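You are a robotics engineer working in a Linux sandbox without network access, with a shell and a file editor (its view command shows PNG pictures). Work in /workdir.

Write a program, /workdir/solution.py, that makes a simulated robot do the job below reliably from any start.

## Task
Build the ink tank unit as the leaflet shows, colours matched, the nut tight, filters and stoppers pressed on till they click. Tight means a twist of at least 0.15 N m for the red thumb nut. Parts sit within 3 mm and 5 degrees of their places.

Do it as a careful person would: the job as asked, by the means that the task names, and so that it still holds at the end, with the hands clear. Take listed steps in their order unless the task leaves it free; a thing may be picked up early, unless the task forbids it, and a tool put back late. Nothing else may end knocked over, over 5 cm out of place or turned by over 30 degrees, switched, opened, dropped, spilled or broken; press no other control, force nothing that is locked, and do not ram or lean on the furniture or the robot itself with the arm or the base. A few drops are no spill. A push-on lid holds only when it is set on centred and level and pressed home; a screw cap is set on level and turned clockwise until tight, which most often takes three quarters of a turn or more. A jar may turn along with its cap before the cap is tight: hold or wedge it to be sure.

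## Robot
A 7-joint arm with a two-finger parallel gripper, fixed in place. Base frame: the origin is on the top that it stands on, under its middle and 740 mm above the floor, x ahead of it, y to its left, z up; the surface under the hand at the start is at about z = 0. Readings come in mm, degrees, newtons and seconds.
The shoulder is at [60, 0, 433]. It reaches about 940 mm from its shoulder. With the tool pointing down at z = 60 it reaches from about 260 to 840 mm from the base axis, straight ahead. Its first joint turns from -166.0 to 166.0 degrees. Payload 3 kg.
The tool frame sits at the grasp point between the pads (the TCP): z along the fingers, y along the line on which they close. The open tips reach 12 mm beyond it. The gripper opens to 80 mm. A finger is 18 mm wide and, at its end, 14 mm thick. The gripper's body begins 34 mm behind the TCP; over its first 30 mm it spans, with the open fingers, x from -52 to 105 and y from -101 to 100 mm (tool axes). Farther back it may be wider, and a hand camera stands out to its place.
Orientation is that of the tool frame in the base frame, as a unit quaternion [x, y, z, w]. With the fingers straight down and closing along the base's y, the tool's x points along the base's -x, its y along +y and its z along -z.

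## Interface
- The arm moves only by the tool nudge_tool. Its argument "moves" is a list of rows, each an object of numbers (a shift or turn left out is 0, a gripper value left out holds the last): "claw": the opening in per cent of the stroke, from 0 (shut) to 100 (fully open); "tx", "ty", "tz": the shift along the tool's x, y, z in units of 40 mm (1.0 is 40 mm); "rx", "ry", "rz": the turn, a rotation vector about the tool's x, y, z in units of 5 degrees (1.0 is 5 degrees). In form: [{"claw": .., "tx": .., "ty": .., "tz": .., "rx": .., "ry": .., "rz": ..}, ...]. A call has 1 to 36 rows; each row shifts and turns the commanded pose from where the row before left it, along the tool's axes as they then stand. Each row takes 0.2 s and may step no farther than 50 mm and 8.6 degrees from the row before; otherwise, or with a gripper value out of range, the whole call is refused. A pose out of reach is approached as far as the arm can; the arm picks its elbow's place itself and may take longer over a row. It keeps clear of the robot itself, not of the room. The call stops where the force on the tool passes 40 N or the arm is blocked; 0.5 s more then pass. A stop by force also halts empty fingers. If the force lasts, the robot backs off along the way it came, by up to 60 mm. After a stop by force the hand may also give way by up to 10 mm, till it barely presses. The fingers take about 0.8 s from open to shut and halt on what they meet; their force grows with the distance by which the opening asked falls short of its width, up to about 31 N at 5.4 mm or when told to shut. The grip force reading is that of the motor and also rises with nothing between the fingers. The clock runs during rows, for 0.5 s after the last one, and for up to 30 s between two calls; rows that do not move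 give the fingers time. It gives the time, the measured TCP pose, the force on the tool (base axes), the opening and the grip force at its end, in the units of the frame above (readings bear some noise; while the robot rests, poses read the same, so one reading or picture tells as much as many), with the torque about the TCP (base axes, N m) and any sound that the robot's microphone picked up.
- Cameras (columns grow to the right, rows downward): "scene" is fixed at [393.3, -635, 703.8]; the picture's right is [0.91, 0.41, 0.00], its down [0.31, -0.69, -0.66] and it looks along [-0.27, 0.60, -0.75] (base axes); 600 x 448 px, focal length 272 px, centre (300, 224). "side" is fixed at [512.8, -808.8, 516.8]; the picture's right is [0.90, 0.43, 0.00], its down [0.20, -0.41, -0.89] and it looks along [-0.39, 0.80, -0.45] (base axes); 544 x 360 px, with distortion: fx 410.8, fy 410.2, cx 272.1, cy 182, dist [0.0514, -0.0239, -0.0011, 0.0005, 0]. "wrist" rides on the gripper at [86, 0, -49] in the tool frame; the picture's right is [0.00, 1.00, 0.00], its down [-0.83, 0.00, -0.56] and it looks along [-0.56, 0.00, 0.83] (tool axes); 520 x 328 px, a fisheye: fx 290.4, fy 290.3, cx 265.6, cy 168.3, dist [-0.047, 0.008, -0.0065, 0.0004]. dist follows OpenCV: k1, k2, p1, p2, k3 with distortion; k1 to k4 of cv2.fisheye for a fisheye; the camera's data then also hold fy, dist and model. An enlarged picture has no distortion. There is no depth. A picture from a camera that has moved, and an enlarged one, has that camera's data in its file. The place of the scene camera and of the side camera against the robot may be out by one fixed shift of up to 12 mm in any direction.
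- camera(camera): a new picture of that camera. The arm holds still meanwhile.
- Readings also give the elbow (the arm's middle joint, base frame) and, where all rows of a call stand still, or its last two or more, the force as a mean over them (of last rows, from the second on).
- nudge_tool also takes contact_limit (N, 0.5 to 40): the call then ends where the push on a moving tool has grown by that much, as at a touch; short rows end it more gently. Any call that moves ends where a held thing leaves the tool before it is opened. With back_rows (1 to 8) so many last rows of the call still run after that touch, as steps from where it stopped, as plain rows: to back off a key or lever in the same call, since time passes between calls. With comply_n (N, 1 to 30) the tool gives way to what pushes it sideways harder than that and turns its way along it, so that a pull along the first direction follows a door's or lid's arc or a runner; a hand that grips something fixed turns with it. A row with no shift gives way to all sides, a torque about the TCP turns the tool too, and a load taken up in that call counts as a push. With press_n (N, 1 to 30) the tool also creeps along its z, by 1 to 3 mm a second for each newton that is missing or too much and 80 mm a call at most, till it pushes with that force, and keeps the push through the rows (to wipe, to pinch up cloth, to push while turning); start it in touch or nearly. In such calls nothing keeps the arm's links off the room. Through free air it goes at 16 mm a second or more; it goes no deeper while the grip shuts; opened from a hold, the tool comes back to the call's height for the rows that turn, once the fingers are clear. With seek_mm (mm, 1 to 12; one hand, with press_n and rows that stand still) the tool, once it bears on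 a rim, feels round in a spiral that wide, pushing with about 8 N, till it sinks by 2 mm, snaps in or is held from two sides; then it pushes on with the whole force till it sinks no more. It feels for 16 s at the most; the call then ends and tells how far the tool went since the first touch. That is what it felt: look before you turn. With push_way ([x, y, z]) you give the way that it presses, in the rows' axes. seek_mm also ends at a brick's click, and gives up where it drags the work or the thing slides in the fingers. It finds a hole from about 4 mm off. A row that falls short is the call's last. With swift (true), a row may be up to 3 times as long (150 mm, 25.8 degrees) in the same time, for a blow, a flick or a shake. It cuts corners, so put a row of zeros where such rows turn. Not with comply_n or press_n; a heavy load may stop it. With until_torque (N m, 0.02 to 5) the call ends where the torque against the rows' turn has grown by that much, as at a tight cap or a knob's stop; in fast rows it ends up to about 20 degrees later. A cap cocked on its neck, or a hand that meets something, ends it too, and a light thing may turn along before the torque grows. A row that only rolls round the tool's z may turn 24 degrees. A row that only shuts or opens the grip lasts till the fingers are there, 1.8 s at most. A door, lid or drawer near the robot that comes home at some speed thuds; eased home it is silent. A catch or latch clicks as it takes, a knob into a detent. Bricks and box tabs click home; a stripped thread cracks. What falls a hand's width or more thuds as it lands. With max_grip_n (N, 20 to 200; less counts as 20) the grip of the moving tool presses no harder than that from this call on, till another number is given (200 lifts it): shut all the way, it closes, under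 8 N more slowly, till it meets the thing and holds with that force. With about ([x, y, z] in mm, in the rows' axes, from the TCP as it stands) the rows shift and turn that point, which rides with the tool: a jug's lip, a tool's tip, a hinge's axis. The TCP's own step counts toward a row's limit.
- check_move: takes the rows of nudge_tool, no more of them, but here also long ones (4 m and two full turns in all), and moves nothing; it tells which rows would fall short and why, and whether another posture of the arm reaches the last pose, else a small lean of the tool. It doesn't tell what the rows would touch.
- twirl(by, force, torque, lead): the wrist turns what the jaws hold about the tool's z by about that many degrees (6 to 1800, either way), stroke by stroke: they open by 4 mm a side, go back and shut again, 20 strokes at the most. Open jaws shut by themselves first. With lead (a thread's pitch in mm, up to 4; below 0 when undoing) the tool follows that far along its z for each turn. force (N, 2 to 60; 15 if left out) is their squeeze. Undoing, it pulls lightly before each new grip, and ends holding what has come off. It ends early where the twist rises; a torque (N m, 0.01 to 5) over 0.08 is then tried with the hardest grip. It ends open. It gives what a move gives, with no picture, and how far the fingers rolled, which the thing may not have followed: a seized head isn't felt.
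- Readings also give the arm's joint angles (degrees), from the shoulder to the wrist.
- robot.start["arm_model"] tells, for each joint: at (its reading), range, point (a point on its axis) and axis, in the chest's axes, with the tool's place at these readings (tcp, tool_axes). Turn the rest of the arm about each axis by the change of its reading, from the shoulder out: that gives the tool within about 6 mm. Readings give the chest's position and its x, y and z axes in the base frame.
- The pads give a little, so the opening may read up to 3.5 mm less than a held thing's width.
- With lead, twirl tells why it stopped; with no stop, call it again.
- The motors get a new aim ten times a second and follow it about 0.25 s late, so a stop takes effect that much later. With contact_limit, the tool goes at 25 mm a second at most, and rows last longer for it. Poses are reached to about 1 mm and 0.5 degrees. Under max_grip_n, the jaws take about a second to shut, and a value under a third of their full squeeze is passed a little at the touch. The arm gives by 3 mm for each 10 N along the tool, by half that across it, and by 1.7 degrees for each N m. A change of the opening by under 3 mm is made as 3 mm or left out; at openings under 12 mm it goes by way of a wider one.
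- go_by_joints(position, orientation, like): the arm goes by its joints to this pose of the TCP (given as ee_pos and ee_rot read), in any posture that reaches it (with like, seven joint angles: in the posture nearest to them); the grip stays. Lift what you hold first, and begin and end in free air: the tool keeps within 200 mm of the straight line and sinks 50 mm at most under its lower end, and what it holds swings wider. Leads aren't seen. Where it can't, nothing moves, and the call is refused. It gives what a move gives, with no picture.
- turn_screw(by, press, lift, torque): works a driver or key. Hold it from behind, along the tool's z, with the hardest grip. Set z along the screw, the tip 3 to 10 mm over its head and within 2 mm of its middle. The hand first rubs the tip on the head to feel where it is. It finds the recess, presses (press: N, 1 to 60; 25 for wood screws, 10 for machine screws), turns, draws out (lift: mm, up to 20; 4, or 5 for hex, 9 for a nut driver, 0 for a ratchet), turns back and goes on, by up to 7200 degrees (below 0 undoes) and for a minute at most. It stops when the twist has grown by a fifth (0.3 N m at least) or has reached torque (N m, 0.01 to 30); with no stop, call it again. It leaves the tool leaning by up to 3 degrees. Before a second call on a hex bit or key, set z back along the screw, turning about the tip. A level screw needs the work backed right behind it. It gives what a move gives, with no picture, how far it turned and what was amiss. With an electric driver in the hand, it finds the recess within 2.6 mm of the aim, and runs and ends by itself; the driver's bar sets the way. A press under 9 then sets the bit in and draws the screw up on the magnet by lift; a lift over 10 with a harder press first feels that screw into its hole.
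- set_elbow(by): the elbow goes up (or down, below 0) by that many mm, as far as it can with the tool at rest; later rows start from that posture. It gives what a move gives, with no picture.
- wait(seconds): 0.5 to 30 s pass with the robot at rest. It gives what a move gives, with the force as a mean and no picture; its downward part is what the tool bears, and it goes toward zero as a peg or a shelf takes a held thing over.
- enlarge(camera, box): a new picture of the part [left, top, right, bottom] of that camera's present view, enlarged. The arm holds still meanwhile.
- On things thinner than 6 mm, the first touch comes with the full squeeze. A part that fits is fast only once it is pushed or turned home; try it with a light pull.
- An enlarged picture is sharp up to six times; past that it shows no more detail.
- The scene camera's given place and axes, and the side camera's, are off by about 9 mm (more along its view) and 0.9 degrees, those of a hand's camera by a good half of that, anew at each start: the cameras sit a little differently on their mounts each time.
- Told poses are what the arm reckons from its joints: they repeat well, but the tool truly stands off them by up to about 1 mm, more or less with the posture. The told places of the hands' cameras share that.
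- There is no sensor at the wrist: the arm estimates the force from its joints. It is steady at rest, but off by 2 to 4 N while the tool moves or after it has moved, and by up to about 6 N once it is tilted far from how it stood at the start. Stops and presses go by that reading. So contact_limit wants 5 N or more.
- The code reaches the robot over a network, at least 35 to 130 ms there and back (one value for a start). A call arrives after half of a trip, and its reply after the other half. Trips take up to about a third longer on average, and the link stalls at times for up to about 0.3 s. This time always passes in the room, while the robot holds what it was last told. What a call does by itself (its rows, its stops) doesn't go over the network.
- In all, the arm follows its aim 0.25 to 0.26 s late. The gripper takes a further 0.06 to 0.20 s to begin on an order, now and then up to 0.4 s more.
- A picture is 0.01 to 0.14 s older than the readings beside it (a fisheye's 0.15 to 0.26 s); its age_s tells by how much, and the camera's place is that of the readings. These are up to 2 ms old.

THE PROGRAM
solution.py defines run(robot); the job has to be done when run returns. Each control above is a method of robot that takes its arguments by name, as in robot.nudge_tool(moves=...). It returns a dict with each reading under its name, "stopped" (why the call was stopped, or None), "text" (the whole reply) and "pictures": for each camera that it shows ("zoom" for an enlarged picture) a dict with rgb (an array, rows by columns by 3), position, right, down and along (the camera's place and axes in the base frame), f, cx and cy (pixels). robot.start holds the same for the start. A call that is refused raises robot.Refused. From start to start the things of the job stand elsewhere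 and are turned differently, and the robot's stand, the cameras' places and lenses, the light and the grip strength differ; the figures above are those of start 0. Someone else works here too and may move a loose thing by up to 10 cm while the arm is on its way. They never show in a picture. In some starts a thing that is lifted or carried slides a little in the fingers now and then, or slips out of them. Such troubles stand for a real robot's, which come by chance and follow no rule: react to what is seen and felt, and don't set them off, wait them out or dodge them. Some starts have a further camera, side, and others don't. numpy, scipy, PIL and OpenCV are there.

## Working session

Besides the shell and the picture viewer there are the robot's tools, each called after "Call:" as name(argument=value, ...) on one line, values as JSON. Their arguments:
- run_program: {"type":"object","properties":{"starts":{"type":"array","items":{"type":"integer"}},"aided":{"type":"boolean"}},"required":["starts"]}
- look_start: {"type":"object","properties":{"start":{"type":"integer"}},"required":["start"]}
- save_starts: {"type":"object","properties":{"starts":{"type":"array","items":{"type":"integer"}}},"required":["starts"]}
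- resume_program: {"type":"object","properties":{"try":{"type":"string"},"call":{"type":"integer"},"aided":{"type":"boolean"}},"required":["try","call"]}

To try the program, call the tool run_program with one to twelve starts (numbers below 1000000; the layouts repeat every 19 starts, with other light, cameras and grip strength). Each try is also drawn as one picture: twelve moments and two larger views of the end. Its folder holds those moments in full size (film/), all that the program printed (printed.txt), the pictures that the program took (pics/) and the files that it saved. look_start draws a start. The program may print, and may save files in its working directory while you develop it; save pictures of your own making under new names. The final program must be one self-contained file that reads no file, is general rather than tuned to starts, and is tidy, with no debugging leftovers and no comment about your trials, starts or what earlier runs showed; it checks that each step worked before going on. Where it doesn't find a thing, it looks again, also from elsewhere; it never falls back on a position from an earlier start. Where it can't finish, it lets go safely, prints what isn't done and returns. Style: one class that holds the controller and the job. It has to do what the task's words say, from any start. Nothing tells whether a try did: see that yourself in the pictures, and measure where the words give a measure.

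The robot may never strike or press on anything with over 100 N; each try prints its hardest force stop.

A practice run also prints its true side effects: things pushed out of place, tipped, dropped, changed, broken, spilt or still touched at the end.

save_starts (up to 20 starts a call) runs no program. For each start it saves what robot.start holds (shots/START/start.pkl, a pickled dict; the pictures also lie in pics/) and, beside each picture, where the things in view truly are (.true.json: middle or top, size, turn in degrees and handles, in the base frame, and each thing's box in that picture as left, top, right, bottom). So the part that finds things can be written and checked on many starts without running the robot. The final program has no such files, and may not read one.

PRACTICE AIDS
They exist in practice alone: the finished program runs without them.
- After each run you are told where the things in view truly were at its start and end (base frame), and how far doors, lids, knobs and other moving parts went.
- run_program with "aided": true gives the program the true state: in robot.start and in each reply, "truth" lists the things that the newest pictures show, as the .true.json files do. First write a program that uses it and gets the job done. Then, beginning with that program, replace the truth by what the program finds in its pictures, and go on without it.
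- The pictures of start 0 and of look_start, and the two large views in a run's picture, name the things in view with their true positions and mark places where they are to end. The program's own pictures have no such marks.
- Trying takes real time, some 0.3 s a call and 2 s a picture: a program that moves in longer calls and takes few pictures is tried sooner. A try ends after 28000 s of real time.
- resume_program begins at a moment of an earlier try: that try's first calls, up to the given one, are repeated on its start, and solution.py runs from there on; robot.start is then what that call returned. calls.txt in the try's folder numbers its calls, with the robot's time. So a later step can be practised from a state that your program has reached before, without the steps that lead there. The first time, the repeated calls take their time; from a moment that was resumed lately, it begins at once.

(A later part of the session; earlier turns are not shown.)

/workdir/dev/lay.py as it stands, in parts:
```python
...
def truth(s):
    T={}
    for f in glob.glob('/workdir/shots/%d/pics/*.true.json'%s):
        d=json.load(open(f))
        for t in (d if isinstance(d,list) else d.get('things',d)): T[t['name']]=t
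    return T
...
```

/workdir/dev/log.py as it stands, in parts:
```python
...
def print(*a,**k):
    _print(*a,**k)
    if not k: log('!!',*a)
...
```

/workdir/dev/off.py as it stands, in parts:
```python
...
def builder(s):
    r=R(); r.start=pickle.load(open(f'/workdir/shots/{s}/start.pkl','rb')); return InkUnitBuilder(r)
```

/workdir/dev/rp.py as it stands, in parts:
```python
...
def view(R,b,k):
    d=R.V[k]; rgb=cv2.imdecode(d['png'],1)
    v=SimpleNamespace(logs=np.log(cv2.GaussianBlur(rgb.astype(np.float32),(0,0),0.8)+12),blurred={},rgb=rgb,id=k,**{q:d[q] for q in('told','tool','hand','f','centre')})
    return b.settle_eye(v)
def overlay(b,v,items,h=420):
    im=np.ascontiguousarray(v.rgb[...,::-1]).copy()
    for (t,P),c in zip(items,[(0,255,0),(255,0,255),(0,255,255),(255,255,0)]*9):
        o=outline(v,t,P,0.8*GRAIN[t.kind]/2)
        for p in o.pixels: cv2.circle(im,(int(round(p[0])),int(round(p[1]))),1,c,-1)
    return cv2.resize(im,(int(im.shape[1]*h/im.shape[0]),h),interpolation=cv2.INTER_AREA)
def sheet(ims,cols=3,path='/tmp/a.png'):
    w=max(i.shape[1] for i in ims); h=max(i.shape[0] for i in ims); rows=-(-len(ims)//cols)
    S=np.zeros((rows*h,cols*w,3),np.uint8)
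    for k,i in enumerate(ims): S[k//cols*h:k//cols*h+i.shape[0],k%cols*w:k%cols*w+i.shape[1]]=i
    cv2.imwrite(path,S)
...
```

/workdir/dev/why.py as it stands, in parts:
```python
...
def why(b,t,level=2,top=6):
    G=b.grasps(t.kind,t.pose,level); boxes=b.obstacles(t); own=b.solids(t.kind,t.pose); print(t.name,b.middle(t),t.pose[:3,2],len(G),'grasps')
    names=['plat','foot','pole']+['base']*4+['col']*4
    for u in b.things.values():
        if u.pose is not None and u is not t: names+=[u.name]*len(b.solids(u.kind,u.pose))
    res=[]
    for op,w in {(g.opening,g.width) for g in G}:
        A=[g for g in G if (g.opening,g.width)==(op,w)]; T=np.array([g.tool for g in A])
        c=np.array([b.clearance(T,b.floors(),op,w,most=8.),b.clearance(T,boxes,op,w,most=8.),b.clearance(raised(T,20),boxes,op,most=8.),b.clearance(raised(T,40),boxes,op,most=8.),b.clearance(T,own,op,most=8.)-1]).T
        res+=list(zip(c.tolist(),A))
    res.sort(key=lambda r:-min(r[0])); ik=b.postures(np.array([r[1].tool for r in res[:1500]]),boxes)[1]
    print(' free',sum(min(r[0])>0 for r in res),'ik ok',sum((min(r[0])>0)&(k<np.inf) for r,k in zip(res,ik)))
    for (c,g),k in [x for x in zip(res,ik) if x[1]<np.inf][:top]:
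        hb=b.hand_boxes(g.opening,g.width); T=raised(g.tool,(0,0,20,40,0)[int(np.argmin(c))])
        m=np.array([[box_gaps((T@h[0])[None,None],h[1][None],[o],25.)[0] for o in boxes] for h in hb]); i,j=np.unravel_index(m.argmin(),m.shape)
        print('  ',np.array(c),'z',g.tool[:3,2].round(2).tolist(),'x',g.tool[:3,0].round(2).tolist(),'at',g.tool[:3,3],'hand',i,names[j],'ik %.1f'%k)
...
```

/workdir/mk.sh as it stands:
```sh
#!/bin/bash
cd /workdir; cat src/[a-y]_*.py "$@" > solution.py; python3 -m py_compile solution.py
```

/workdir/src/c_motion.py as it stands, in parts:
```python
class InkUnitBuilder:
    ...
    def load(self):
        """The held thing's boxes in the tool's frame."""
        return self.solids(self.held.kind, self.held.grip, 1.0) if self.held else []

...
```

View /workdir/runs/038_start5/pics/000_scene.png

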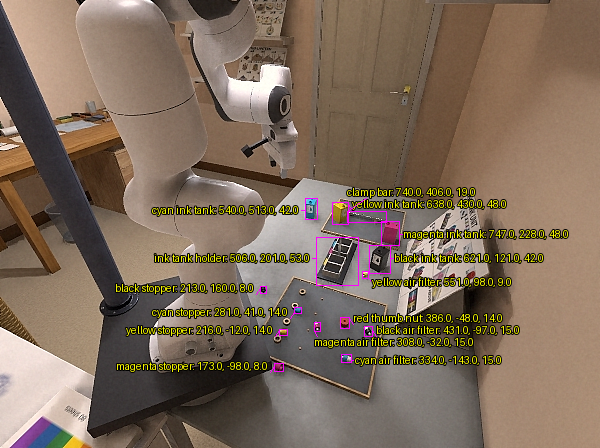

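```bash
cd /workdir && sed -i "s/+\['col'\]\*4/+['col']*14/" dev/why.py && python3 dev/why.py 5:magenta_stopper; python3 - <<'E'
import sys; sys.path.insert(0,'/workdir/dev')
from lay import *
T=truth(5)
for k in T: 
    if 'stopper' in k or 'holder' in k: print(k,T[k]['centre'],T[k]['yaw'],T[k]['tilt'])
R=load('024_start5'); ims=[]
for i,f in enumerate(R.F):
    if f['name']=='magenta stopper' and f['fn']=='sightings' and len(ims)<6:
        b=builder(R,i)
        for k in f['views'][-3:]: ims.append(overlay(b,view(R,b,k),[],380))
sheet(ims,3)
E
```

```text
magenta stopper [172.2 -97.    8.3] [-0.6  0.8  0. ] 11757 grasps
 free 0 ik ok 0
   [ 1.3 -1.4  8.   8.  -0.4] z [-0.67, 0.05, -0.74] x [-0.71, -0.35, 0.62] at [175.2 -98.2  23.2] hand 7 fittings tray ik 2.1
   [ 1.3 -1.4  8.   8.  -0.4] z [-0.67, 0.05, -0.74] x [-0.71, -0.35, 0.62] at [175.2 -98.2  23.2] hand 7 fittings tray ik 2.1
   [ 1.3 -1.4  8.   8.  -0.4] z [-0.67, 0.05, -0.74] x [-0.71, -0.35, 0.62] at [175.2 -98.2  23.2] hand 7 fittings tray ik 2.1
ink tank holder [506.0, 201.0, 53.0] -135.0 0
cyan stopper [281.0, 41.0, 14.0] 148.0 90
magenta stopper [173.0, -98.0, 8.0] -143.0 90
yellow stopper [216.0, -12.0, 14.0] 157.0 90
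black stopper [213.0, 160.0, 8.0] -98.0 90
```

View /tmp/a.png

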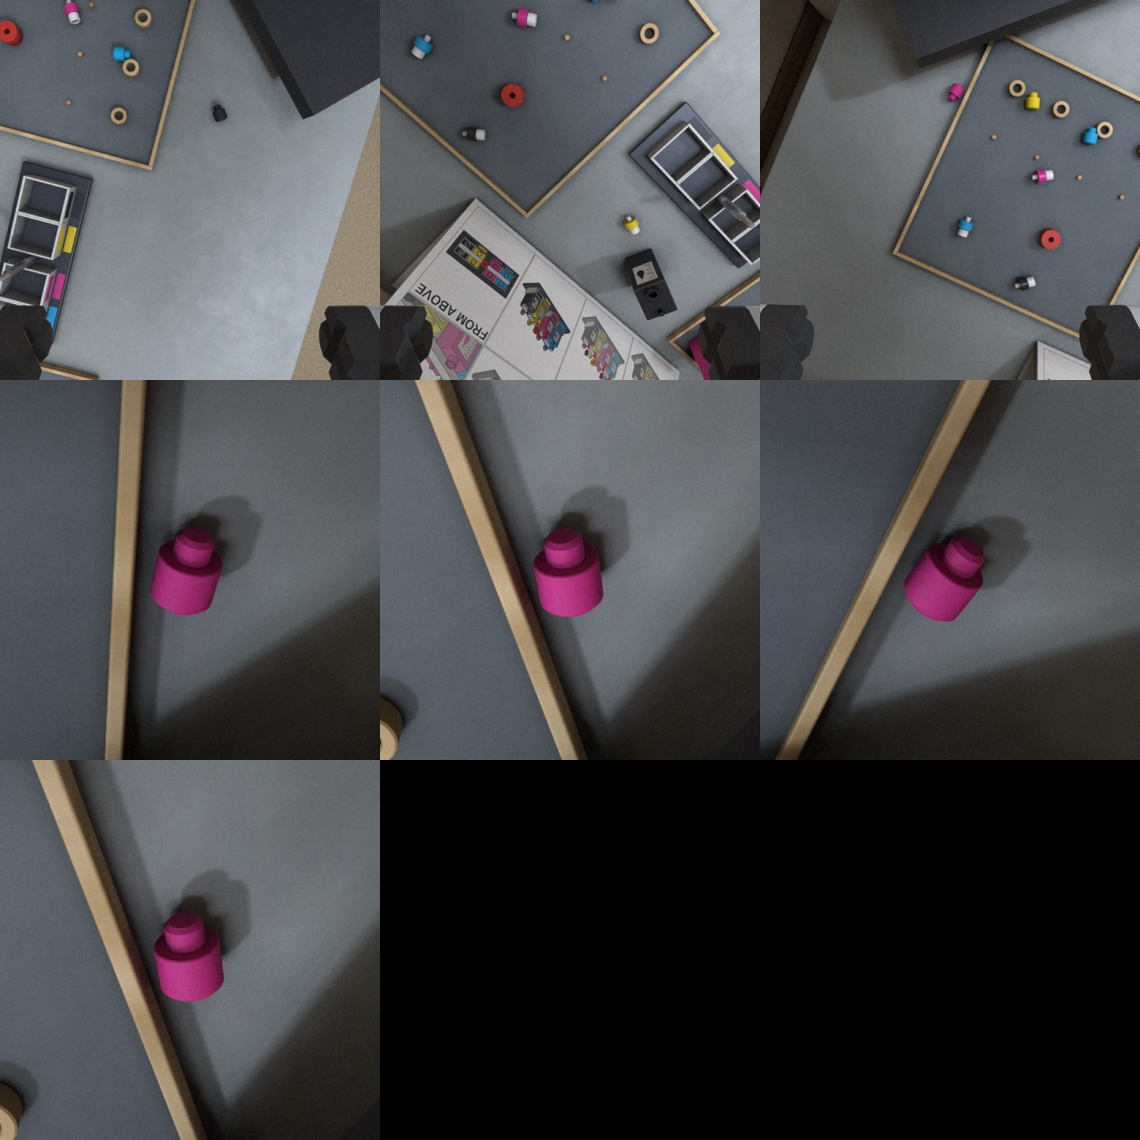

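```bash
cd /workdir && ./mk.sh dev/log.py
```

```text
(no output)
```

Call:
run_program(starts=[5,10], aided=true)

```text
start 5: the program ran to its end; ended at 1045 s after 577 calls; force stops 0; side effects: none; picture: runs/039_start5/film.png
truly, at the start (base frame, mm): ink tank holder middle [506.0, 201.0, 53.0], turned -135.0 degrees; cyan ink tank middle [540.0, 513.0, 42.0], turned -38.0 degrees; magenta ink tank middle [747.0, 228.0, 48.0], turned -135.0 degrees; yellow ink tank middle [638.0, 430.0, 48.0], turned 12.0 degrees; black ink tank middle [621.0, 121.0, 42.0], turned -66.0 degrees; clamp bar middle [740.0, 406.0, 19.0], turned -45.0 degrees; cyan stopper middle [281.0, 41.0, 14.0], turned 148.0 degrees; cyan air filter middle [334.0, -143.0, 15.0], turned -40.0 degrees; magenta stopper middle [173.0, -98.0, 8.0], turned -143.0 degrees; magenta air filter middle [308.0, -32.0, 15.0], turned 78.0 degrees; yellow stopper middle [216.0, -12.0, 14.0], turned 157.0 degrees; yellow air filter middle [551.0, 98.0, 9.0], turned 28.0 degrees; black stopper middle [213.0, 160.0, 8.0], turned -98.0 degrees; black air filter middle [431.0, -97.0, 15.0], turned 86.0 degrees; red thumb nut middle [386.0, -48.0, 14.0], turned -10.0 degrees
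truly, at the end (base frame, mm): ink tank holder middle [506.0, 200.0, 53.0], turned -135.0 degrees; cyan ink tank middle [561.0, 255.0, 51.0], turned -135.0 degrees; magenta ink tank middle [529.0, 223.0, 51.0], turned -135.0 degrees; yellow ink tank middle [484.0, 178.0, 51.0], turned -135.0 degrees; black ink tank middle [452.0, 145.0, 51.0], turned -135.0 degrees; clamp bar middle [506.0, 200.0, 90.0], turned -135.0 degrees; cyan stopper middle [281.0, 42.0, 14.0], turned 58.0 degrees; cyan air filter middle [573.0, 244.0, 97.0], turned -62.0 degrees; magenta stopper middle [173.0, -98.0, 8.0], turned -143.0 degrees; magenta air filter middle [541.0, 211.0, 97.0], turned 43.0 degrees; yellow stopper middle [216.0, -11.0, 14.0], turned 66.0 degrees; yellow air filter middle [495.0, 166.0, 97.0], turned -43.0 degrees; black stopper middle [213.0, 160.0, 8.0], turned -98.0 degrees; black air filter middle [463.0, 134.0, 97.0], turned -32.0 degrees; red thumb nut middle [506.0, 200.0, 102.0], turned 52.0 degrees; ink fittings tray middle [330.0, -33.0, 8.0], turned -135.0 degrees
Trouble with the cyan filter: I can't make out how the cyan filter lies in the fingers.
Trouble with the black filter: the arm was held up.
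Trouble with the black filter: the arm was held up.
Trouble with the black filter: the arm was held up.
Trouble with the black filter: the arm was held up.
Trouble with the black filter: the arm was held up.
Trouble with the black filter: the arm was held up.
Trouble with the black filter: the arm was held up.
Trouble with the black filter: the arm was held up.
Not done: black filter, cyan stopper, magenta stopper, yellow stopper, black stopper.

start 10: the program ran to its end; ended at 1723 s after 897 calls; force stops 1, the hardest at 40 N; side effects: none; picture: runs/039_start10/film.png
truly, at the start (base frame, mm): ink tank holder middle [266.0, 250.0, 53.0], turned -90.0 degrees; cyan ink tank middle [269.0, 440.0, 48.0], turned -90.0 degrees; magenta ink tank middle [387.0, 238.0, 42.0], turned 72.0 degrees; yellow ink tank middle [195.0, 440.0, 48.0], turned -90.0 degrees; black ink tank middle [343.0, 440.0, 48.0], turned -90.0 degrees; clamp bar middle [286.0, 560.0, 19.0], turned 0.0 degrees; cyan stopper middle [226.0, -132.0, 14.0], turned 170.0 degrees; cyan air filter middle [306.0, -191.0, 15.0], turned -128.0 degrees; magenta stopper middle [234.0, -3.0, 14.0], turned -145.0 degrees; magenta air filter middle [317.0, -152.0, 14.0], turned 71.0 degrees; yellow stopper middle [169.0, 11.0, 14.0], turned -57.0 degrees; yellow air filter middle [388.0, 310.0, 9.0], turned -95.0 degrees; black stopper middle [229.0, -196.0, 15.0], turned 91.0 degrees; black air filter middle [264.0, -134.0, 15.0], turned 92.0 degrees; red thumb nut middle [338.0, -51.0, 14.0], turned -118.0 degrees; ink unit leaflet middle [586.0, 250.0, 133.0], turned -90.0 degrees
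truly, at the end (base frame, mm): ink tank holder middle [267.0, 250.0, 53.0], turned -90.0 degrees; cyan ink tank middle [267.0, 328.0, 51.0], turned -91.0 degrees; magenta ink tank middle [267.0, 281.0, 51.0], turned -90.0 degrees; yellow ink tank middle [267.0, 217.0, 51.0], turned -90.0 degrees; black ink tank middle [267.0, 172.0, 51.0], turned -90.0 degrees; clamp bar middle [266.0, 249.0, 90.0], turned -90.0 degrees; cyan stopper middle [251.0, 328.0, 96.0], turned 56.0 degrees; cyan air filter middle [283.0, 327.0, 98.0], turned -34.0 degrees; magenta stopper middle [251.0, 281.0, 96.0], turned 145.0 degrees; magenta air filter middle [283.0, 281.0, 98.0], turned 20.0 degrees; yellow stopper middle [346.0, -28.0, 14.0], turned 168.0 degrees; yellow air filter middle [283.0, 217.0, 98.0], turned 2.0 degrees; black stopper middle [227.0, -196.0, 15.0], turned 49.0 degrees; black air filter middle [283.0, 172.0, 97.0], turned 5.0 degrees; red thumb nut middle [267.0, 250.0, 102.0], turned 26.0 degrees; ink fittings tray middle [299.0, -65.0, 8.0], turned -92.0 degrees
Trouble with the cyan tank: stopped in row 8: the force on the tool passed its limit at 40 N (the readings are from after the stop).
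Trouble with the magenta filter: I can't make out how the magenta filter lies in the fingers.
Trouble with the yellow stopper: the arm was held up.
Trouble with the yellow stopper: the arm was held up.
Trouble with the yellow stopper: the arm was held up.
Trouble with the yellow stopper: the arm was held up.
Trouble with the yellow stopper: the arm was held up.
Trouble with the yellow stopper: the arm was held up.
Trouble with the yellow stopper: the arm was held up.
Trouble with the yellow stopper: the arm was held up.
Trouble with the yellow stopper: the arm was held up.
Trouble with the yellow stopper: the arm was held up.
Trouble with the yellow stopper: the arm was held up.
Trouble with the yellow stopper: the arm was held up.
Trouble with the yellow stopper: the arm was held up.
Trouble with the yellow stopper: the arm was held up.
Trouble with the yellow stopper: the arm was held up.
Trouble with the yellow stopper: the arm was held up.
Trouble with the yellow stopper: the arm was held up.
Trouble with the yellow stopper: the arm was held up.
Trouble with the yellow stopper: the arm was held up.
Trouble with the yellow stopper: the arm was held up.
Trouble with the yellow stopper: the arm was held up.
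Trouble with the yellow stopper: the arm was held up.
Trouble with the yellow stopper: the arm was held up.
Trouble with the yellow stopper: the arm was held up.
Trouble with the yellow stopper: the arm was held up.
Not done: yellow stopper, black stopper.
```

```bash
cd /workdir; grep -n -B14 -A6 -m2 "held up" runs/039_start5/log.txt | cut -c1-330; echo; grep -n -B22 -A6 -m2 "held up" runs/039_start10/log.txt | cut -c1-330
```

```text
363-  fit230 sight_unit holder share 0.52 ev 2.3 moved [-0.5 -0.7  0.3] [-0.   0.   1.1] err [-0.2 -0.8  0.1]
364-  fit231 sight_unit black tank share 0.65 ev 2.5 moved [-0.  -0.5  0. ] [0.  0.  0.7] err [ 0.8  0.2 -0.2]
365-  fit232 height_on_seat black filter share 0.91 ev 5.4 moved [-0.5 -0.1  1.4] [-0.5 -0.1 -0. ] err [ 0.7 -0.3 -0.8]
366-  fit233 height_on_seat black filter share 0.91 ev 5.4 moved [-0.5 -0.1  1.4] [-0.5 -0.  -0. ] err [ 0.7 -0.3 -0.8]
367-  fit234 height_on_seat black filter share 0.90 ev 5.4 moved [-0.5 -0.1 -1.5] [-0.4 -0.1 -0. ] err [ 0.7 -0.3 -0.7]
368-  fit235 height_on_seat black filter share 0.90 ev 5.4 moved [-0.5 -0.1 -1.5] [-0.4 -0.1 -0. ] err [ 0.7 -0.3 -0.7]
369-  fit236 height_on_seat black filter share 0.34 ev -0.6 moved [-0.4  0.3  0.9] [-2.3 -1.6 -0. ] err [0.8 0.1 4.7]
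370-  fit237 height_on_seat black filter share 0.90 ev 5.4 moved [-0.5 -0.1 -4.5] [-0.4 -0.1 -0. ] err [ 0.7 -0.3 -0.7]
371-  fit238 height_on_seat black filter share 0.35 ev -0.5 moved [-0.5  0.2 -0.7] [-6.9  0.3  0. ] err [ 0.7 -0.   6.1]
372-  fit239 height_on_seat black filter share 0.26 ev -1.5 moved [ 0.6 -0.6 -3. ] [-2.7 -1.4 -0. ] err [ 1.8 -0.8  3.8]
373-  height 1.4803832238793468
374-   #488 nudge_tool {'contact_limit': 7.0} [461.8 134.1 123.4] F [0.4 0.3 0. ] gap 0.0  stopped in row 11: the force on the tool changed by as much as was asked 
375-  lower left 5.8
376-   #489 nudge_tool {'press_n': 30.0} [463.3 134.3 121.7] F [-5.2 -3.3 28.5] gap 0.0  heard: snap 'snap'
377:!! Trouble with the black filter: the arm was held up.
378-  RECOVER
379-== black filter call 492 t 934 cpu 110
380-   #493 nudge_tool {} [462.  133.8 204.6] F [ 0.9 -0.9 -0.9] gap 0.0   
381-  fit240 sight_unit holder share 0.54 ev 2.5 moved [-0.2  0.2 -0.7] [ 0.  -0.   0.1] err [ 0.3  0.4 -0.9]
382-  fit241 sight_unit holder share 0.51 ev 2.1 moved [-0.9 -0.7  0.1] [-0.   0.   0.2] err [-0.4 -0.5 -0.1]
383-  fit242 sight_unit black tank share 0.65 ev 2.5 moved [ 0.2 -0.   0. ] [-0.   0.   0.3] err [-0.2  0.3 -0.2]
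384-  fit243 height_on_seat black filter share 0.90 ev 5.4 moved [-0.2 -0.1  0.1] [-0.4 -0.1 -0. ] err [ 0.2 -0.1 -0.1]
385-  fit244 height_on_seat black filter share 0.90 ev 5.4 moved [-0.2 -0.1  0.1] [-0.4 -0.1 -0. ] err [ 0.2 -0.1 -0.1]
386-  fit245 height_on_seat black filter share 0.90 ev 5.3 moved [-0.2 -0.1 -2.8] [-0.3 -0.1 -0. ] err [ 0.1 -0.1 -0. ]
387-  fit246 height_on_seat black filter share 0.90 ev 5.3 moved [-0.2 -0.1 -2.8] [-0.3 -0.1 -0. ] err [ 0.1 -0.1 -0. ]
388-  fit247 height_on_seat black filter share 0.28 ev -1.3 moved [-0.2  0.2  0.2] [-3.8 -1.3 -0. ] err [0.1 0.2 6. ]
389-  fit248 height_on_seat black filter share 0.90 ev 5.5 moved [-0.2 -0.2 -5.8] [-0.3 -0.1 -0. ] err [ 0.1 -0.1  0. ]
390-  fit249 height_on_seat black filter share 0.35 ev -0.6 moved [-0.2 -0.  -1.6] [-7.   0.4  0. ] err [ 0.2 -0.1  7.2]
391-  fit250 height_on_seat black filter share 0.26 ev -1.5 moved [ 0.8 -0.6 -1.8] [-3.4 -0.1  0. ] err [ 1.1 -0.6  7. ]
392-  height 0.23801528547185846
393-   #500 nudge_tool {'contact_limit': 7.0} [462.3 134.3 122.3] F [0.  1.5 0.9] gap 0.0  stopped in row 13: the force on the tool changed by as much as was asked 
394-  lower left 6.0
395-   #501 nudge_tool {'press_n': 30.0} [462.8 134.4 121.6] F [-7.  -1.3 31.2] gap 0.0   
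396:!! Trouble with the black filter: the arm was held up.
397-  RECOVER
398-== black filter call 504 t 950 cpu 111
399-   #505 nudge_tool {} [461.6 133.8 205.1] F [ 1.8 -1.2 -0.1] gap 0.0   
400-  fit251 sight_unit holder share 0.54 ev 2.7 moved [ 0.3 -0.1 -0.9] [ 0. -0.  0.] err [ 0.5  0.3 -1.1]
401-  fit252 sight_unit holder share 0.55 ev 2.8 moved [-0.5 -1.1  0. ] [-0.   0.   0.2] err [-0.2 -0.7 -0.2]
402-  fit253 sight_unit black tank share 0.64 ev 2.4 moved [ 0.5  0.3 -0. ] [-0.   0.  -0.3] err [ 0.  -0.7  0.5]

523-  fit335 check_grip magenta stopper share 0.77 ev 3.3 moved [ 7.9 -2.5 -2.4] [-11.9 -33.9  -0.1] err [ 1.4 -0.4 -0. ]
524-  fit336 check_grip magenta stopper share 0.58 ev 1.5 moved [-1.6  1.1 -6.8] [ 6.2 15.8  0.3] err [ 1.4 -0.2  0.6]
525-  fit337 sight_unit holder share 0.59 ev 4.7 moved [ 1.5  1.6 -0.5] [-0.   0.  -0.1] err [-0.3 -0.1 -0.7]
526-  fit338 sight_unit holder share 0.59 ev 4.7 moved [ 1.5  1.6 -0.5] [-0.   0.  -0.1] err [-0.3 -0.1 -0.7]
527-  fit339 sight_unit magenta tank share 0.66 ev 3.2 moved [ 0.7 -0.1 -0.2] [ 0.1  0.  -0.4] err [ 0.5 -0.4  0.1]
528-   #809 nudge_tool {'contact_limit': 7.0} [244.1 284.3 114.6] F [0.8 0.4 0. ] gap 14.6  stops so far: 1, the hardest at 40 N 
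529-  lower left 0.0
530-   #810 nudge_tool {'contact_limit': 7.0} [244.1 284.4 111.3] F [0.4 1.1 1.5] gap 14.6  stops so far: 1, the hardest at 40 N | stopped in row 5: the force on the tool changed by as much as was asked 
531-  lower left 2.2
532-   #811 nudge_tool {'press_n': 28.0, 'seek_mm': 3} [244.1 283.2 109.6] F [ 1.5 -0.9  0.7] gap 14.4  the tool went since the first touch: [0.1, -1.5, -1.3] | heard: snap | stops so far: 1, the hardest at 40 N | stopped in row 10: it sank and bears again, or is held from two sides 'snap'
533-  set_on done
534-== yellow stopper call 813 t 1622 cpu 292
535-  sight340 examine yellow stopper ['0.95/6.0', '0.95/6.0', '0.95/6.0'] [167.3  10.   13.7] axis [-0.8 -0.5 -0. ] err [-0.6 -0.4 -0.3] 0.5s
536-  fit341 examine yellow stopper share 0.95 ev 6.0 moved [ 0.4  0.  -0. ] [ 0. -0.  0.] err [-0.3 -0.3  0.3]
537-  fit342 examine fittings tray share 0.70 ev 4.8 moved [-0.8 -0.3 -0. ] [-0.  -0.   0.1] 
538-  fit343 examine tank tray share 0.00 ev -0.0 moved [0. 0. 0.] [-0. -0. -0.] 
539-  take344 None 0.1s
540-  take345 cost 19.4 w 16 tool z [-0.77, -0.15, -0.62] at [178.7  15.9  24.3] part in hand [-6.9  0.   7.4] 9.8s
541-  fit346 close_on yellow stopper share 0.82 ev 3.3 moved [-0.9  0.3 -0. ] [-0.   0.   0.3] err [-1.1 -0.1  0.3]
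542-   #829 nudge_tool {'contact_limit': 7.0} [177.5  15.8  25.3] F [ 1.   0.3 -1.6] gap 28.5  stops so far: 1, the hardest at 40 N 
543-  lower left 0.0
544-   #830 nudge_tool {} [177.6  15.8  25.4] F [ 1.3  0.4 -0.7] gap 7.4  stops so far: 1, the hardest at 40 N 
545:!! Trouble with the yellow stopper: the arm was held up.
546-  RECOVER
547:!! Trouble with the yellow stopper: the arm was held up.
548-  RECOVER
549-!! Trouble with the yellow stopper: the arm was held up.
550-  RECOVER
551-!! Trouble with the yellow stopper: the arm was held up.
552-  RECOVER
553-!! Trouble with the yellow stopper: the arm was held up.
```

```bash
cd /workdir && grep -n -B14 -A3 "passed its" runs/039_start10/log.txt | cut -c1-260;  grep -n -B16 -A3 "make out" runs/039_start*/log.txt | cut -c22-200
```

```text
55-  fit49 check_grip cyan tank share 0.77 ev 5.7 moved [ 0.2  0.2 -1.4] [1.  0.1 1.2] err [-0.5 -1.4 -1.6]
56-  fit50 check_grip cyan tank share 0.77 ev 5.6 moved [ 0.3  0.2 -1.4] [1.  0.1 1.2] err [-0.5 -1.4 -1.6]
57-  fit51 check_grip cyan tank share 0.77 ev 5.7 moved [ 0.3  0.2 -1.4] [1.  0.1 1.2] err [-0.5 -1.4 -1.6]
58-  fit52 check_grip cyan tank share 0.77 ev 5.6 moved [ 0.3  0.2 -1.4] [1.  0.1 1.2] err [-0.5 -1.4 -1.6]
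59-  fit53 check_grip cyan tank share 0.76 ev 5.6 moved [ 0.2 -5.8 -1.7] [-9.   0.   1.2] err [-0.5 -1.4 -1.6]
60-  fit54 check_grip cyan tank share 0.54 ev 2.1 moved [ 0.3  5.8 -1.5] [7.3 0.2 1.1] err [-0.5 -1.4 -1. ]
61-  fit55 check_grip cyan tank share 0.26 ev -1.8 moved [ 1.6 -1.5 -4.2] [-1.8 -1.7 -0.7] err [ 0.7  8.5 -2.7]
62-  fit56 check_grip cyan tank share 0.33 ev -1.1 moved [ 0.3  6.8 -0.5] [10.4  0.3  0.7] err [-0.4 -6.6  2.1]
63-  fit57 check_grip cyan tank share 0.15 ev -3.3 moved [ 3.  -3.9 -1.8] [-3.9 -1.7 -1.6] err [ 2.1 14.5  4.4]
64-  fit58 check_grip cyan tank share 0.13 ev -4.4 moved [ 2.6  4.7 -5. ] [3.2 1.  0.6] err [  1.9 -16.    2.8]
65-  fit59 sight_unit holder share 0.74 ev 4.7 moved [-0.   0.6 -0.5] [-0.  0. -0.] err [-0.6 -0.2 -0.7]
66-  fit60 sight_unit holder share 0.74 ev 4.7 moved [-0.   0.6 -0.5] [-0.  0. -0.] err [-0.6 -0.2 -0.7]
67-   #108 nudge_tool {'contact_limit': 7.0} [264.6 330.  107.8] F [ 1.  -0.2  0.1] gap 49.1   
68-  lower left 0.0
69:   #109 nudge_tool {'contact_limit': 7.0} [265.6 329.   85.3] F [ 0.4  0.3 -0.7] gap 49.3 [  40.   28.    8.  149.  -48.    6. -173.] stops so far: 1, the hardest at 40 N | stopped in row 8: the force on the tool passed its limit at 40 N (the readings are f
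70:!! Trouble with the cyan tank: stopped in row 8: the force on the tool passed its limit at 40 N (the readings are from after the stop).
71-  RECOVER
72-== cyan tank call 113 t 208 cpu 78
73-  sight61 examine holder ['0.84/11.5', '0.37/-0.7', '0.37/-0.8'] [265.1 249.3  14.9] axis [0. 0. 1.] err [-0.9 -0.6 -0.6] 4.5s
txt-348-  fit240 examine tank tray share 0.00 ev -0.0 moved [0. 0. 0.] [ 0.  0. -0.] 
txt-349-  take241 cost 22.9 w 17 tool z [0.62, -0.02, -0.79] at [ 311.4 -150.2   22. ] part in hand [ 9.8  0.  16.7] 0.2s
txt-350-  fit242 close_on magenta filter share 0.88 ev 4.5 moved [ 0.6 -0.2 -0. ] [0.  0.  0.1] err [ 0.3  0.4 -0.2]
txt-351-   #527 nudge_tool {'contact_limit': 7.0} [ 312.1 -150.1   22.4] F [ 0.4  0.3 -0.8] gap 28.6  stops so far: 1, the hardest at 40 N 
txt-352-  lower left 0.0
txt-353-   #528 nudge_tool {} [ 312.2 -149.3   22.7] F [-0.7 -0.7 -1.1] gap 16.8  stops so far: 1, the hardest at 40 N 
txt-354-  fit243 check_grip magenta filter share 0.30 ev -1.1 moved [-0.8 -0.4  0.4] [-1.3  0.7 -0. ] err [-1.2  0.1 -0.3]
txt-355-  fit244 check_grip magenta filter share 0.30 ev -1.1 moved [-0.8 -0.4  0.4] [-1.3  0.7 -0. ] err [-1.2  0.1 -0.3]
txt-356-  fit245 check_grip magenta filter share 0.34 ev -0.7 moved [-0.  -0.3  0.3] [-2.4  4.4 -0. ] err [-0.5  0.2 -0.5]
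txt-357-  fit246 check_grip magenta filter share 0.11 ev -3.4 moved [-1.9  1.7 -3.5] [ 1.6 -4.1  0. ] err [-2.2  2.3 -4.3]
txt-358-  fit247 check_grip magenta filter share 0.11 ev -3.4 moved [-2.5  1.8 -1.8] [ 2.  -3.4  0.3] err [-2.2  2.5 -3.4]
txt-359-  fit248 check_grip magenta filter share 0.34 ev -0.6 moved [ 0.5 -0.1 -0.6] [-0.9 -4.6  0.3] err [-0.4  0.3 -0.5]
txt-360-  fit249 check_grip magenta filter share 0.13 ev -3.2 moved [-1.3  1.9 -1.8] [-0.3  5.9  0.3] err [-0.1  2.7 -4.2]
txt-361-  fit250 check_grip magenta filter share 0.26 ev -1.6 moved [ 0.9 -2.7 -0.2] [ 0.3 -8.5  0.5] err [-0.5 -2.4  1.1]
txt-362-  fit251 check_grip magenta filter share 0.07 ev -3.7 moved [-2.2  1.9 -1.8] [-0.5 12.5  1.3] err [ 0.8  3.  -4.9]
txt-363-  fit252 check_grip magenta filter share 0.10 ev -3.5 moved [-3.   1.2 -1.3] [ 0.4 -4.5  0.4] err [-4.6  1.5  1.9]
txt:364:!! Trouble with the magenta filter: I can't make out how the magenta filter lies in the fingers.
txt-365-  RECOVER
txt-366-   #542 nudge_tool {'contact_limit': 7.0} [ 384.9 -117.2   21.8] F [ 0.6  1.2 -1.9] gap 16.6  stops so far: 1, the hardest at 40 N | stopped in row 16: the force on the to
txt-367-  lower left 3.4

xt-225-  fit153 examine tank tray share 0.00 ev -0.0 moved [0. 0. 0.] [ 0.  0. -0.] 
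xt-226-  take154 cost 12.6 w 17 tool z [0.33, -0.52, -0.79] at [ 330.7 -139.2   22. ] part in hand [ 9.8 -0.  16.7] 0.4s
xt-227-  fit155 close_on cyan filter share 0.87 ev 4.2 moved [ 0.4 -0.6 -0. ] [0.  0.  0.1] err [ 0.9 -0.8 -0.2]
xt-228-   #282 nudge_tool {'contact_limit': 7.0} [ 330.4 -140.    21.9] F [ 0.1 -1.1  2.5] gap 28.4   
xt-229-  lower left 0.0
xt-230-   #283 nudge_tool {} [ 330.4 -140.    22. ] F [ 0.1 -1.   2.7] gap 16.5   
xt-231-  fit156 check_grip cyan filter share 0.29 ev -1.2 moved [-0.2  1.  -0. ] [ 1.1  0.1 -0. ] err [-0.6  0.  -1.3]
xt-232-  fit157 check_grip cyan filter share 0.29 ev -1.2 moved [-0.6  1.2  0. ] [ 1.   0.3 -0. ] err [-1.1  0.2 -1.3]
xt-233-  fit158 check_grip cyan filter share 0.32 ev -0.9 moved [-0.   0.8  0. ] [ 3.9  2.8 -0. ] err [-0.5 -0.1 -1.3]
xt-234-  fit159 check_grip cyan filter share 0.29 ev -1.2 moved [-0.1  0.6 -0.1] [ 4.4  3.4 -0. ] err [-0.6 -0.3 -1.4]
xt-235-  fit160 check_grip cyan filter share 0.32 ev -0.9 moved [-0.5  1.4  0.8] [10.3  9.   0.2] err [-0.5 -0.  -1.3]
xt-236-  fit161 check_grip cyan filter share 0.34 ev -0.7 moved [1.1 2.6 0.7] [ 2.   0.2 -0.2] err [0.2 2.1 0.2]
xt-237-  fit162 check_grip cyan filter share 0.32 ev -0.9 moved [ 0.3  0.4 -1.2] [1.4 1.2 0.1] err [ 1.1 -1.9 -4. ]
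xt-238-  fit163 check_grip cyan filter share 0.27 ev -1.5 moved [0.8 0.  0.1] [-0.5 -1.5 -0.3] err [-0.5 -0.2  0.8]
xt-239-  fit164 check_grip cyan filter share 0.27 ev -1.4 moved [-0.7 -0.9 -1.2] [-9.2 -8.4 -0.4] err [ 1.5 -4.5 -4.6]
xt-240-  fit165 check_grip cyan filter share 0.28 ev -1.3 moved [ 1.3  2.1 -0.9] [-11.5 -12.5  -0.6] err [-0.   2.   1.6]
xt:241:!! Trouble with the cyan filter: I can't make out how the cyan filter lies in the fingers.
xt-242-  RECOVER
xt-243-   #299 nudge_tool {'contact_limit': 7.0} [ 341.7 -136.8   22.2] F [ 1.4 -0.6 -0.2] gap 16.2  stopped in row 16: the force on the tool changed by as much as was asked 
xt-244-  lower left 4.3
```

```bash
cd /workdir && ls runs/039_start5 | head; grep -E "^ *(488|489|490|491|492|501|502|503)\b" runs/039_start5/calls.txt | cut -c1-500; grep -E "^ *(829|83[0-6]|108|109)\b" runs/039_start10/calls.txt | cut -c1-500; sed -n '69p;73,100p' runs/039_start10/log.txt | cut -c1-420; sed -n 340,362p runs/039_start5/log.txt | cut -c1-300
```

```text
calls.txt
film
film.png
fits.pkl
log.txt
pics
printed.txt
solution.py
488 927.5 s nudge_tool
489 930.1 s nudge_tool
490 931.4 s nudge_tool
491 932.5 s wait
492 934.2 s nudge_tool
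501 945.7 s nudge_tool
502 947.0 s nudge_tool
503 948.0 s wait
108 200.3 s nudge_tool
109 203.0 s nudge_tool
829 1655.0 s nudge_tool
830 1656.2 s nudge_tool
831 1657.2 s wait
832 1658.2 s nudge_tool
833 1659.2 s wait
834 1660.0 s nudge_tool
835 1661.0 s wait
836 1661.8 s nudge_tool
   #109 nudge_tool {'contact_limit': 7.0} [265.6 329.   85.3] F [ 0.4  0.3 -0.7] gap 49.3 [  40.   28.    8.  149.  -48.    6. -173.] stops so far: 1, the hardest at 40 N | stopped in row 8: the force on the tool passed its limit at 40 N (the readings are from after the stop) 
  sight61 examine holder ['0.84/11.5', '0.37/-0.7', '0.37/-0.8'] [265.1 249.3  14.9] axis [0. 0. 1.] err [-0.9 -0.6 -0.6] 4.5s
  fit62 examine holder share 0.82 ev 11.0 moved [ 0.  -0.1 -0. ] [-0.  0. -0.] err [-0.9 -0.7 -0.2]
  fit63 examine fittings tray share 0.39 ev -0.1 moved [ 2.5  5.  -0. ] [-0.  -0.  -0.1] 
  fit64 examine tank tray share 0.45 ev 0.8 moved [-1.2 -0.4 -0.1] [ 0.   0.  -0.1] 
  sight65 examine cyan tank ['0.83/8.3', '0.82/8.3', '0.82/8.2'] [266.  327.5  45.7] axis [-0. -0.  1.] err [-0.  -0.5 -2.3] 2.5s
  fit66 examine cyan tank share 0.81 ev 8.0 moved [-0.4 -0.4  0. ] [ 0. -0.  0.] err [-0.4 -0.9 -2.3]
  fit67 examine fittings tray share 0.00 ev -0.0 moved [0. 0. 0.] [-0.  0. -0.] 
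  fit68 examine tank tray share 0.56 ev 2.2 moved [ 0.   0.1 -0. ] [0. 0. 0.] 
  fit69 sight_unit holder share 0.70 ev 5.4 moved [ 0.7  0.3 -0.6] [ 0.  -0.   0.1] err [-0.3 -0.4 -0.8]
  fit70 sight_unit holder share 0.68 ev 5.1 moved [ 0.7  0.4 -0.5] [ 0. -0. -0.] err [-0.2 -0.3 -0.7]
  fit71 height_on_seat cyan tank share 0.89 ev 7.2 moved [ 0.1 -0.5 -1.4] [ 0.5 -0.5 -1.3] err [-0.1 -1.1 -2.2]
  fit72 height_on_seat cyan tank share 0.89 ev 7.2 moved [ 0.1 -0.5 -1.4] [ 0.5 -0.5 -1.3] err [-0.1 -1.1 -2.2]
  fit73 height_on_seat cyan tank share 0.89 ev 7.3 moved [ 0.1 -0.4 -4.4] [ 0.6 -0.5 -1.3] err [-0.1 -1.1 -2.2]
  fit74 height_on_seat cyan tank share 0.89 ev 7.3 moved [ 0.1 -0.4 -4.4] [ 0.6 -0.5 -1.3] err [-0.1 -1.1 -2.2]
  fit75 height_on_seat cyan tank share 0.89 ev 7.4 moved [ 0.1 -0.4 -7.4] [ 0.6 -0.6 -1.3] err [-0.1 -1.1 -2.2]
  fit76 height_on_seat cyan tank share 0.89 ev 7.3 moved [ 0.1 -0.4 -7.4] [ 0.6 -0.6 -1.3] err [-0.1 -1.1 -2.2]
  fit77 height_on_seat cyan tank share 0.26 ev -1.9 moved [0.6 0.6 1.7] [-3.1  0.8  1.3] err [0.5 0.2 9.9]
  fit78 height_on_seat cyan tank share 0.89 ev 7.4 moved [  0.1  -0.4 -10.3] [ 0.6 -0.6 -1.3] err [-0.1 -1.1 -2.2]
  height -1.3464134440298636
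== magenta tank call 127 t 234 cpu 87
  sight79 examine magenta tank ['0.85/10.4', '0.85/10.4', '0.85/10.4'] [386.8 237.7  36.8] axis [ 0. -0.  1.] err [-0.2 -0.3 -1.2] 3.2s
  fit80 examine magenta tank share 0.81 ev 9.4 moved [-0.2 -0.3 -0. ] [0.  0.  0.1] err [-0.4 -0.6 -0.2]
  fit81 examine fittings tray share 0.25 ev -0.6 moved [ 0.2  4.3 -0. ] [-0.  -0.  -0.1] 
  fit82 examine tank tray share 0.00 ev -0.0 moved [0. 0. 0.] [-0.  0.  0.] 
  fit83 watch_tanks yellow tank share 0.00 ev -0.0 moved [0. 0. 0.] [0. 0. 0.] err [-0.3 -1.3 -1.5]
  fit84 watch_tanks black tank share 0.43 ev 0.1 moved [-3.8  1.5  0.2] [0.  0.  2.1] err [-106.5 -256.1   55.5]
  take85 cost 5.6 w 50 tool z [0.08, 0.23, -0.97] at [386.4 236.7  69.5] part in hand [-16.   -0.   67.3] 0.2s
  fit86 close_on magenta tank share 0.74 ev 5.0 moved [ 0.5  1.  -0. ] [-0.   0.   0.1] err [ 0.1  0.4 -0.2]
  fit215 close_on black filter share 0.68 ev 2.5 moved [ 0.2  0.9 -0. ] [-0.   0.   0.2] err [ 0.3  1.  -0.2]
   #461 nudge_tool {'contact_limit': 7.0} [ 428.  -100.6   22.3] F [-0.7 -1.6  0.8] gap 28.7   
  lower left 0.0
   #462 nudge_tool {} [ 428.  -100.6   22.4] F [-0.8 -1.6  1.1] gap 16.8   
  fit216 check_grip black filter share 0.45 ev 0.5 moved [-0.6  1.   0.4] [0.3 0.3 0. ] err [-0.1 -0.1 -1.3]
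  fit217 check_grip black filter share 0.37 ev -0.4 moved [-0.2  1.2  0.2] [ 1.  -0.3  0. ] err [ 0.3  0.1 -1.5]
  fit218 check_grip black filter share 0.43 ev 0.3 moved [-0.2  0.6  0.2] [1.9 2.  0. ] err [ 0.3 -0.4 -1.5]
  fit219 check_grip black filter share 0.31 ev -1.0 moved [ 0.9 -0.  -0.9] [ 0.3 -0.5  0. ] err [ 1.4 -1.1 -2.6]
  fit220 check_grip black filter share 0.34 ev -0.7 moved [ 0.6  0.4 -0.2] [3.1 2.6 0.1] err [ 1.5 -1.1 -2.7]
  fit221 check_grip black filter share 0.38 ev -0.2 moved [ 0.5  0.6 -0.8] [-3.  -4.4 -0.2] err [ 0.7 -0.2 -1.6]
  fit222 check_grip black filter share 0.44 ev 0.4 moved [ 0.9 -0.2 -0.9] [-0.2 -0.6  0.1] err [ 2.5 -2.3 -4.2]
  fit223 check_grip black filter share 0.35 ev -0.5 moved [0.4 0.8 0.2] [-1.4 -3.  -0.5] err [0.3 0.3 0.5]
  fit224 check_grip black filter share 0.41 ev 0.1 moved [ 0.7  0.5 -0.4] [-0.1 -0.4  0.2] err [ 3.4 -2.8 -4.5]
  fit225 check_grip black filter share 0.29 ev -1.2 moved [ 1.  -0.  -1.2] [-6.6 -7.4 -0.5] err [ 0.9 -0.6  0.9]
  fit226 sight_unit holder share 0.50 ev 1.5 moved [ 0.5 -0.8 -0.2] [ 0.  0. -1.] err [ 0.2 -0.1 -0.4]
  fit227 sight_unit holder share 0.51 ev 1.7 moved [ 0.5 -0.9 -0.4] [ 0.   0.  -0.9] err [ 0.2 -0.2 -0.6]
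  fit228 sight_unit black tank share 0.88 ev 4.0 moved [-0.7  0.5 -0.1] [ 0.1 -0.  -0.1] err [-0.2  1.1  0.1]
   #475 nudge_tool {'contact_limit': 7.0} [466.5 127.8 110.5] F [ 2.5 -1.   1. ] gap 16.8  stopped in row 9: the force on the tool changed by as much as was asked 
  lower left 2.6
   #476 nudge_tool {'press_n': 28.0, 'seek_mm': 3} [468.  127.6  99.9] F [-0.9 -1.   3.7] gap 15.7  the tool went since the first touch: [1.4, -0.3, -10.5] | stopped in row 10: it sank and bears again, or is held from two sides 
  set_on done
   #479 nudge_tool {} [467.6 127.3 133.4] F [ 2.1 -3.5 -2.1] gap 0.0   
  fit229 sight_unit holder share 0.54 ev 2.5 moved [ 0.3  0.4 -0.7] [ 0.  -0.   0.8] err [ 0.5  0.2 -0.9]
```

```bash
cd /workdir && cat > /tmp/t4.py <<'E'
import sys,time; sys.path.insert(0,'/workdir/dev')
from rp import *
ims=[]
for run,ids in (('039_start5',(156,216)),('039_start10',(243,49,59,346))):
  R=load(run)
  for i in ids:
    f=R.F[i]; b=builder(R,i); t=b.things[f['name']]; v=view(R,b,f['views'][0]); print(i,b.joints,b.mount)
    ims.append(overlay(b,v,[(t,f['pose'])],420))
print(b.limits.T)
sheet(ims,3)
E
python3 /tmp/t4.py; grep -h "take.*w 17" runs/036*/log.txt | cut -c1-150 | head -30
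```

```text
156 [   3.7   48.    10.1   96.9   36.4   72.3 -145.8] [ 1.2  1.7 -0.3  0.3  0.3  0. ]
216 [  -4.5   33.4    8.1  124.3   35.4   66.1 -159. ] [ 1.2  1.7 -0.3  0.3  0.3  0. ]
243 [  25.    31.    14.1  129.9   17.9   67.6 -163.6] [-3.3 -6.   4.4  0.1  0.3 -0.2]
49 [  17.6    7.9   36.4  157.9  -15.9   16.2 -200.8] [-3.3 -6.   4.4  0.1  0.3 -0.2]
59 [  17.6    7.9   36.4  157.9  -15.9   16.2 -200.8] [-3.3 -6.   4.4  0.1  0.3 -0.2]
346 [ 14.2  36.5  -3.  154.9   2.4  40.7  -2.7] [-3.3 -6.   4.4  0.1  0.3 -0.2]
[[-164.  -99. -164.    6. -164.  -33. -209.]
 [ 164.   99.  164.  174.  164.  179.  119.]]
  take191 cost 21.5 w 17 tool z [0.62, -0.02, -0.79] at [ 309.6 -149.8   22. ] part in hand [11.4  0.  18. ] 0.2s
  take207 cost 4.9 w 17 tool z [-0.59, 0.19, -0.79] at [347.2 -32.5  22. ] part in hand [ 8.2  0.  15.5] 0.4s
  take224 cost 4.8 w 17 tool z [-0.11, -0.61, -0.79] at [390.4 488.9  22. ] part in hand [ 8.2  0.  15.5] 0.4s
  take242 cost 7.3 w 17 tool z [-0.0, -0.0, -1.0] at [ 249.4 -134.    19.1] part in hand [20.   0.   4.3] 1.9s
  take248 cost 5.4 w 17 tool z [-0.57, 0.23, -0.79] at [ 391.8 -154.6   22. ] part in hand [ 9.8  0.  16.7] 0.3s
  take258 cost 5.5 w 17 tool z [-0.47, 0.4, -0.79] at [ 308.  -155.2   22. ] part in hand [ 9.8  0.  16.7] 0.3s
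  take209 cost 5.0 w 17 tool z [-0.48, 0.39, -0.79] at [ 374.  -183.7   22. ] part in hand [ 9.8  0.  16.7] 0.3s
  take220 cost 13.8 w 17 tool z [0.21, -0.21, -0.96] at [ 351.9 -353.1   25.2] part in hand [15.3  1.2  6.8] 1.2s
  take226 cost 4.8 w 17 tool z [-0.1, 0.61, -0.79] at [ 383.1 -271.    22. ] part in hand [ 8.2  0.  15.5] 0.5s
  take236 cost 9.5 w 17 tool z [-0.03, 0.62, -0.79] at [ 496.6 -204.1   16. ] part in hand [ 8.2  0.  15.5] 0.3s
  take253 cost 3.7 w 17 tool z [-0.24, 0.05, -0.97] at [404.9  -4.3  14.9] part in hand [12.9  0.   9.5] 1.6s
  take259 cost 4.8 w 17 tool z [-0.58, 0.21, -0.79] at [ 349.9 -191.4   22. ] part in hand [ 8.2 -0.  15.5] 0.4s
  take269 cost 22.3 w 17 tool z [0.5, -0.38, -0.78] at [ 307.4 -357.9   25.5] part in hand [10.8 -1.1 21.9] 0.2s
  take288 cost 4.7 w 17 tool z [-0.38, 0.48, -0.79] at [ 391.5 -268.6   22. ] part in hand [ 8.2 -0.  15.5] 0.5s
  take170 cost 6.5 w 17 tool z [0.19, 0.59, -0.79] at [726.  330.4  22. ] part in hand [11.4  0.  18. ] 0.3s
  take181 cost 4.1 w 17 tool z [0.23, 0.06, -0.97] at [784.9 338.7  20.9] part in hand [-14.3  -0.    2.7] 1.9s
  take187 cost 6.1 w 17 tool z [-0.1, 0.61, -0.79] at [440.4 142.1  16. ] part in hand [ 8.2 -0.  15.5] 0.4s
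  take197 cost 12.5 w 17 tool z [0.62, -0.1, -0.78] at [584.2 376.1  25.5] part in hand [ 6.  -1.1 18.2] 0.2s
  take216 cost 5.6 w 17 tool z [-0.14, 0.6, -0.79] at [667.  350.2  22. ] part in hand [ 9.8  0.  16.7] 0.4s
  take188 cost 5.3 w 17 tool z [0.21, 0.58, -0.79] at [ 325.2 -335.8   22. ] part in hand [ 9.8  0.  16.7] 0.4s
  take198 cost 5.0 w 17 tool z [-0.15, 0.6, -0.79] at [ 360.2 -214.5   22. ] part in hand [ 8.2  0.  15.5] 0.4s
  take209 cost 3.7 w 17 tool z [-0.23, 0.08, -0.97] at [403.2 -10.1  14.9] part in hand [12.9  0.   9.5] 1.6s
  take215 cost 4.8 w 17 tool z [-0.47, 0.4, -0.79] at [ 346.6 -191.2   22. ] part in hand [ 8.2 -0.  15.5] 0.3s
  take225 cost 7.8 w 17 tool z [0.11, -0.61, -0.79] at [ 410.9 -257.8   22. ] part in hand [ 9.8  0.  16.7] 0.3s
```

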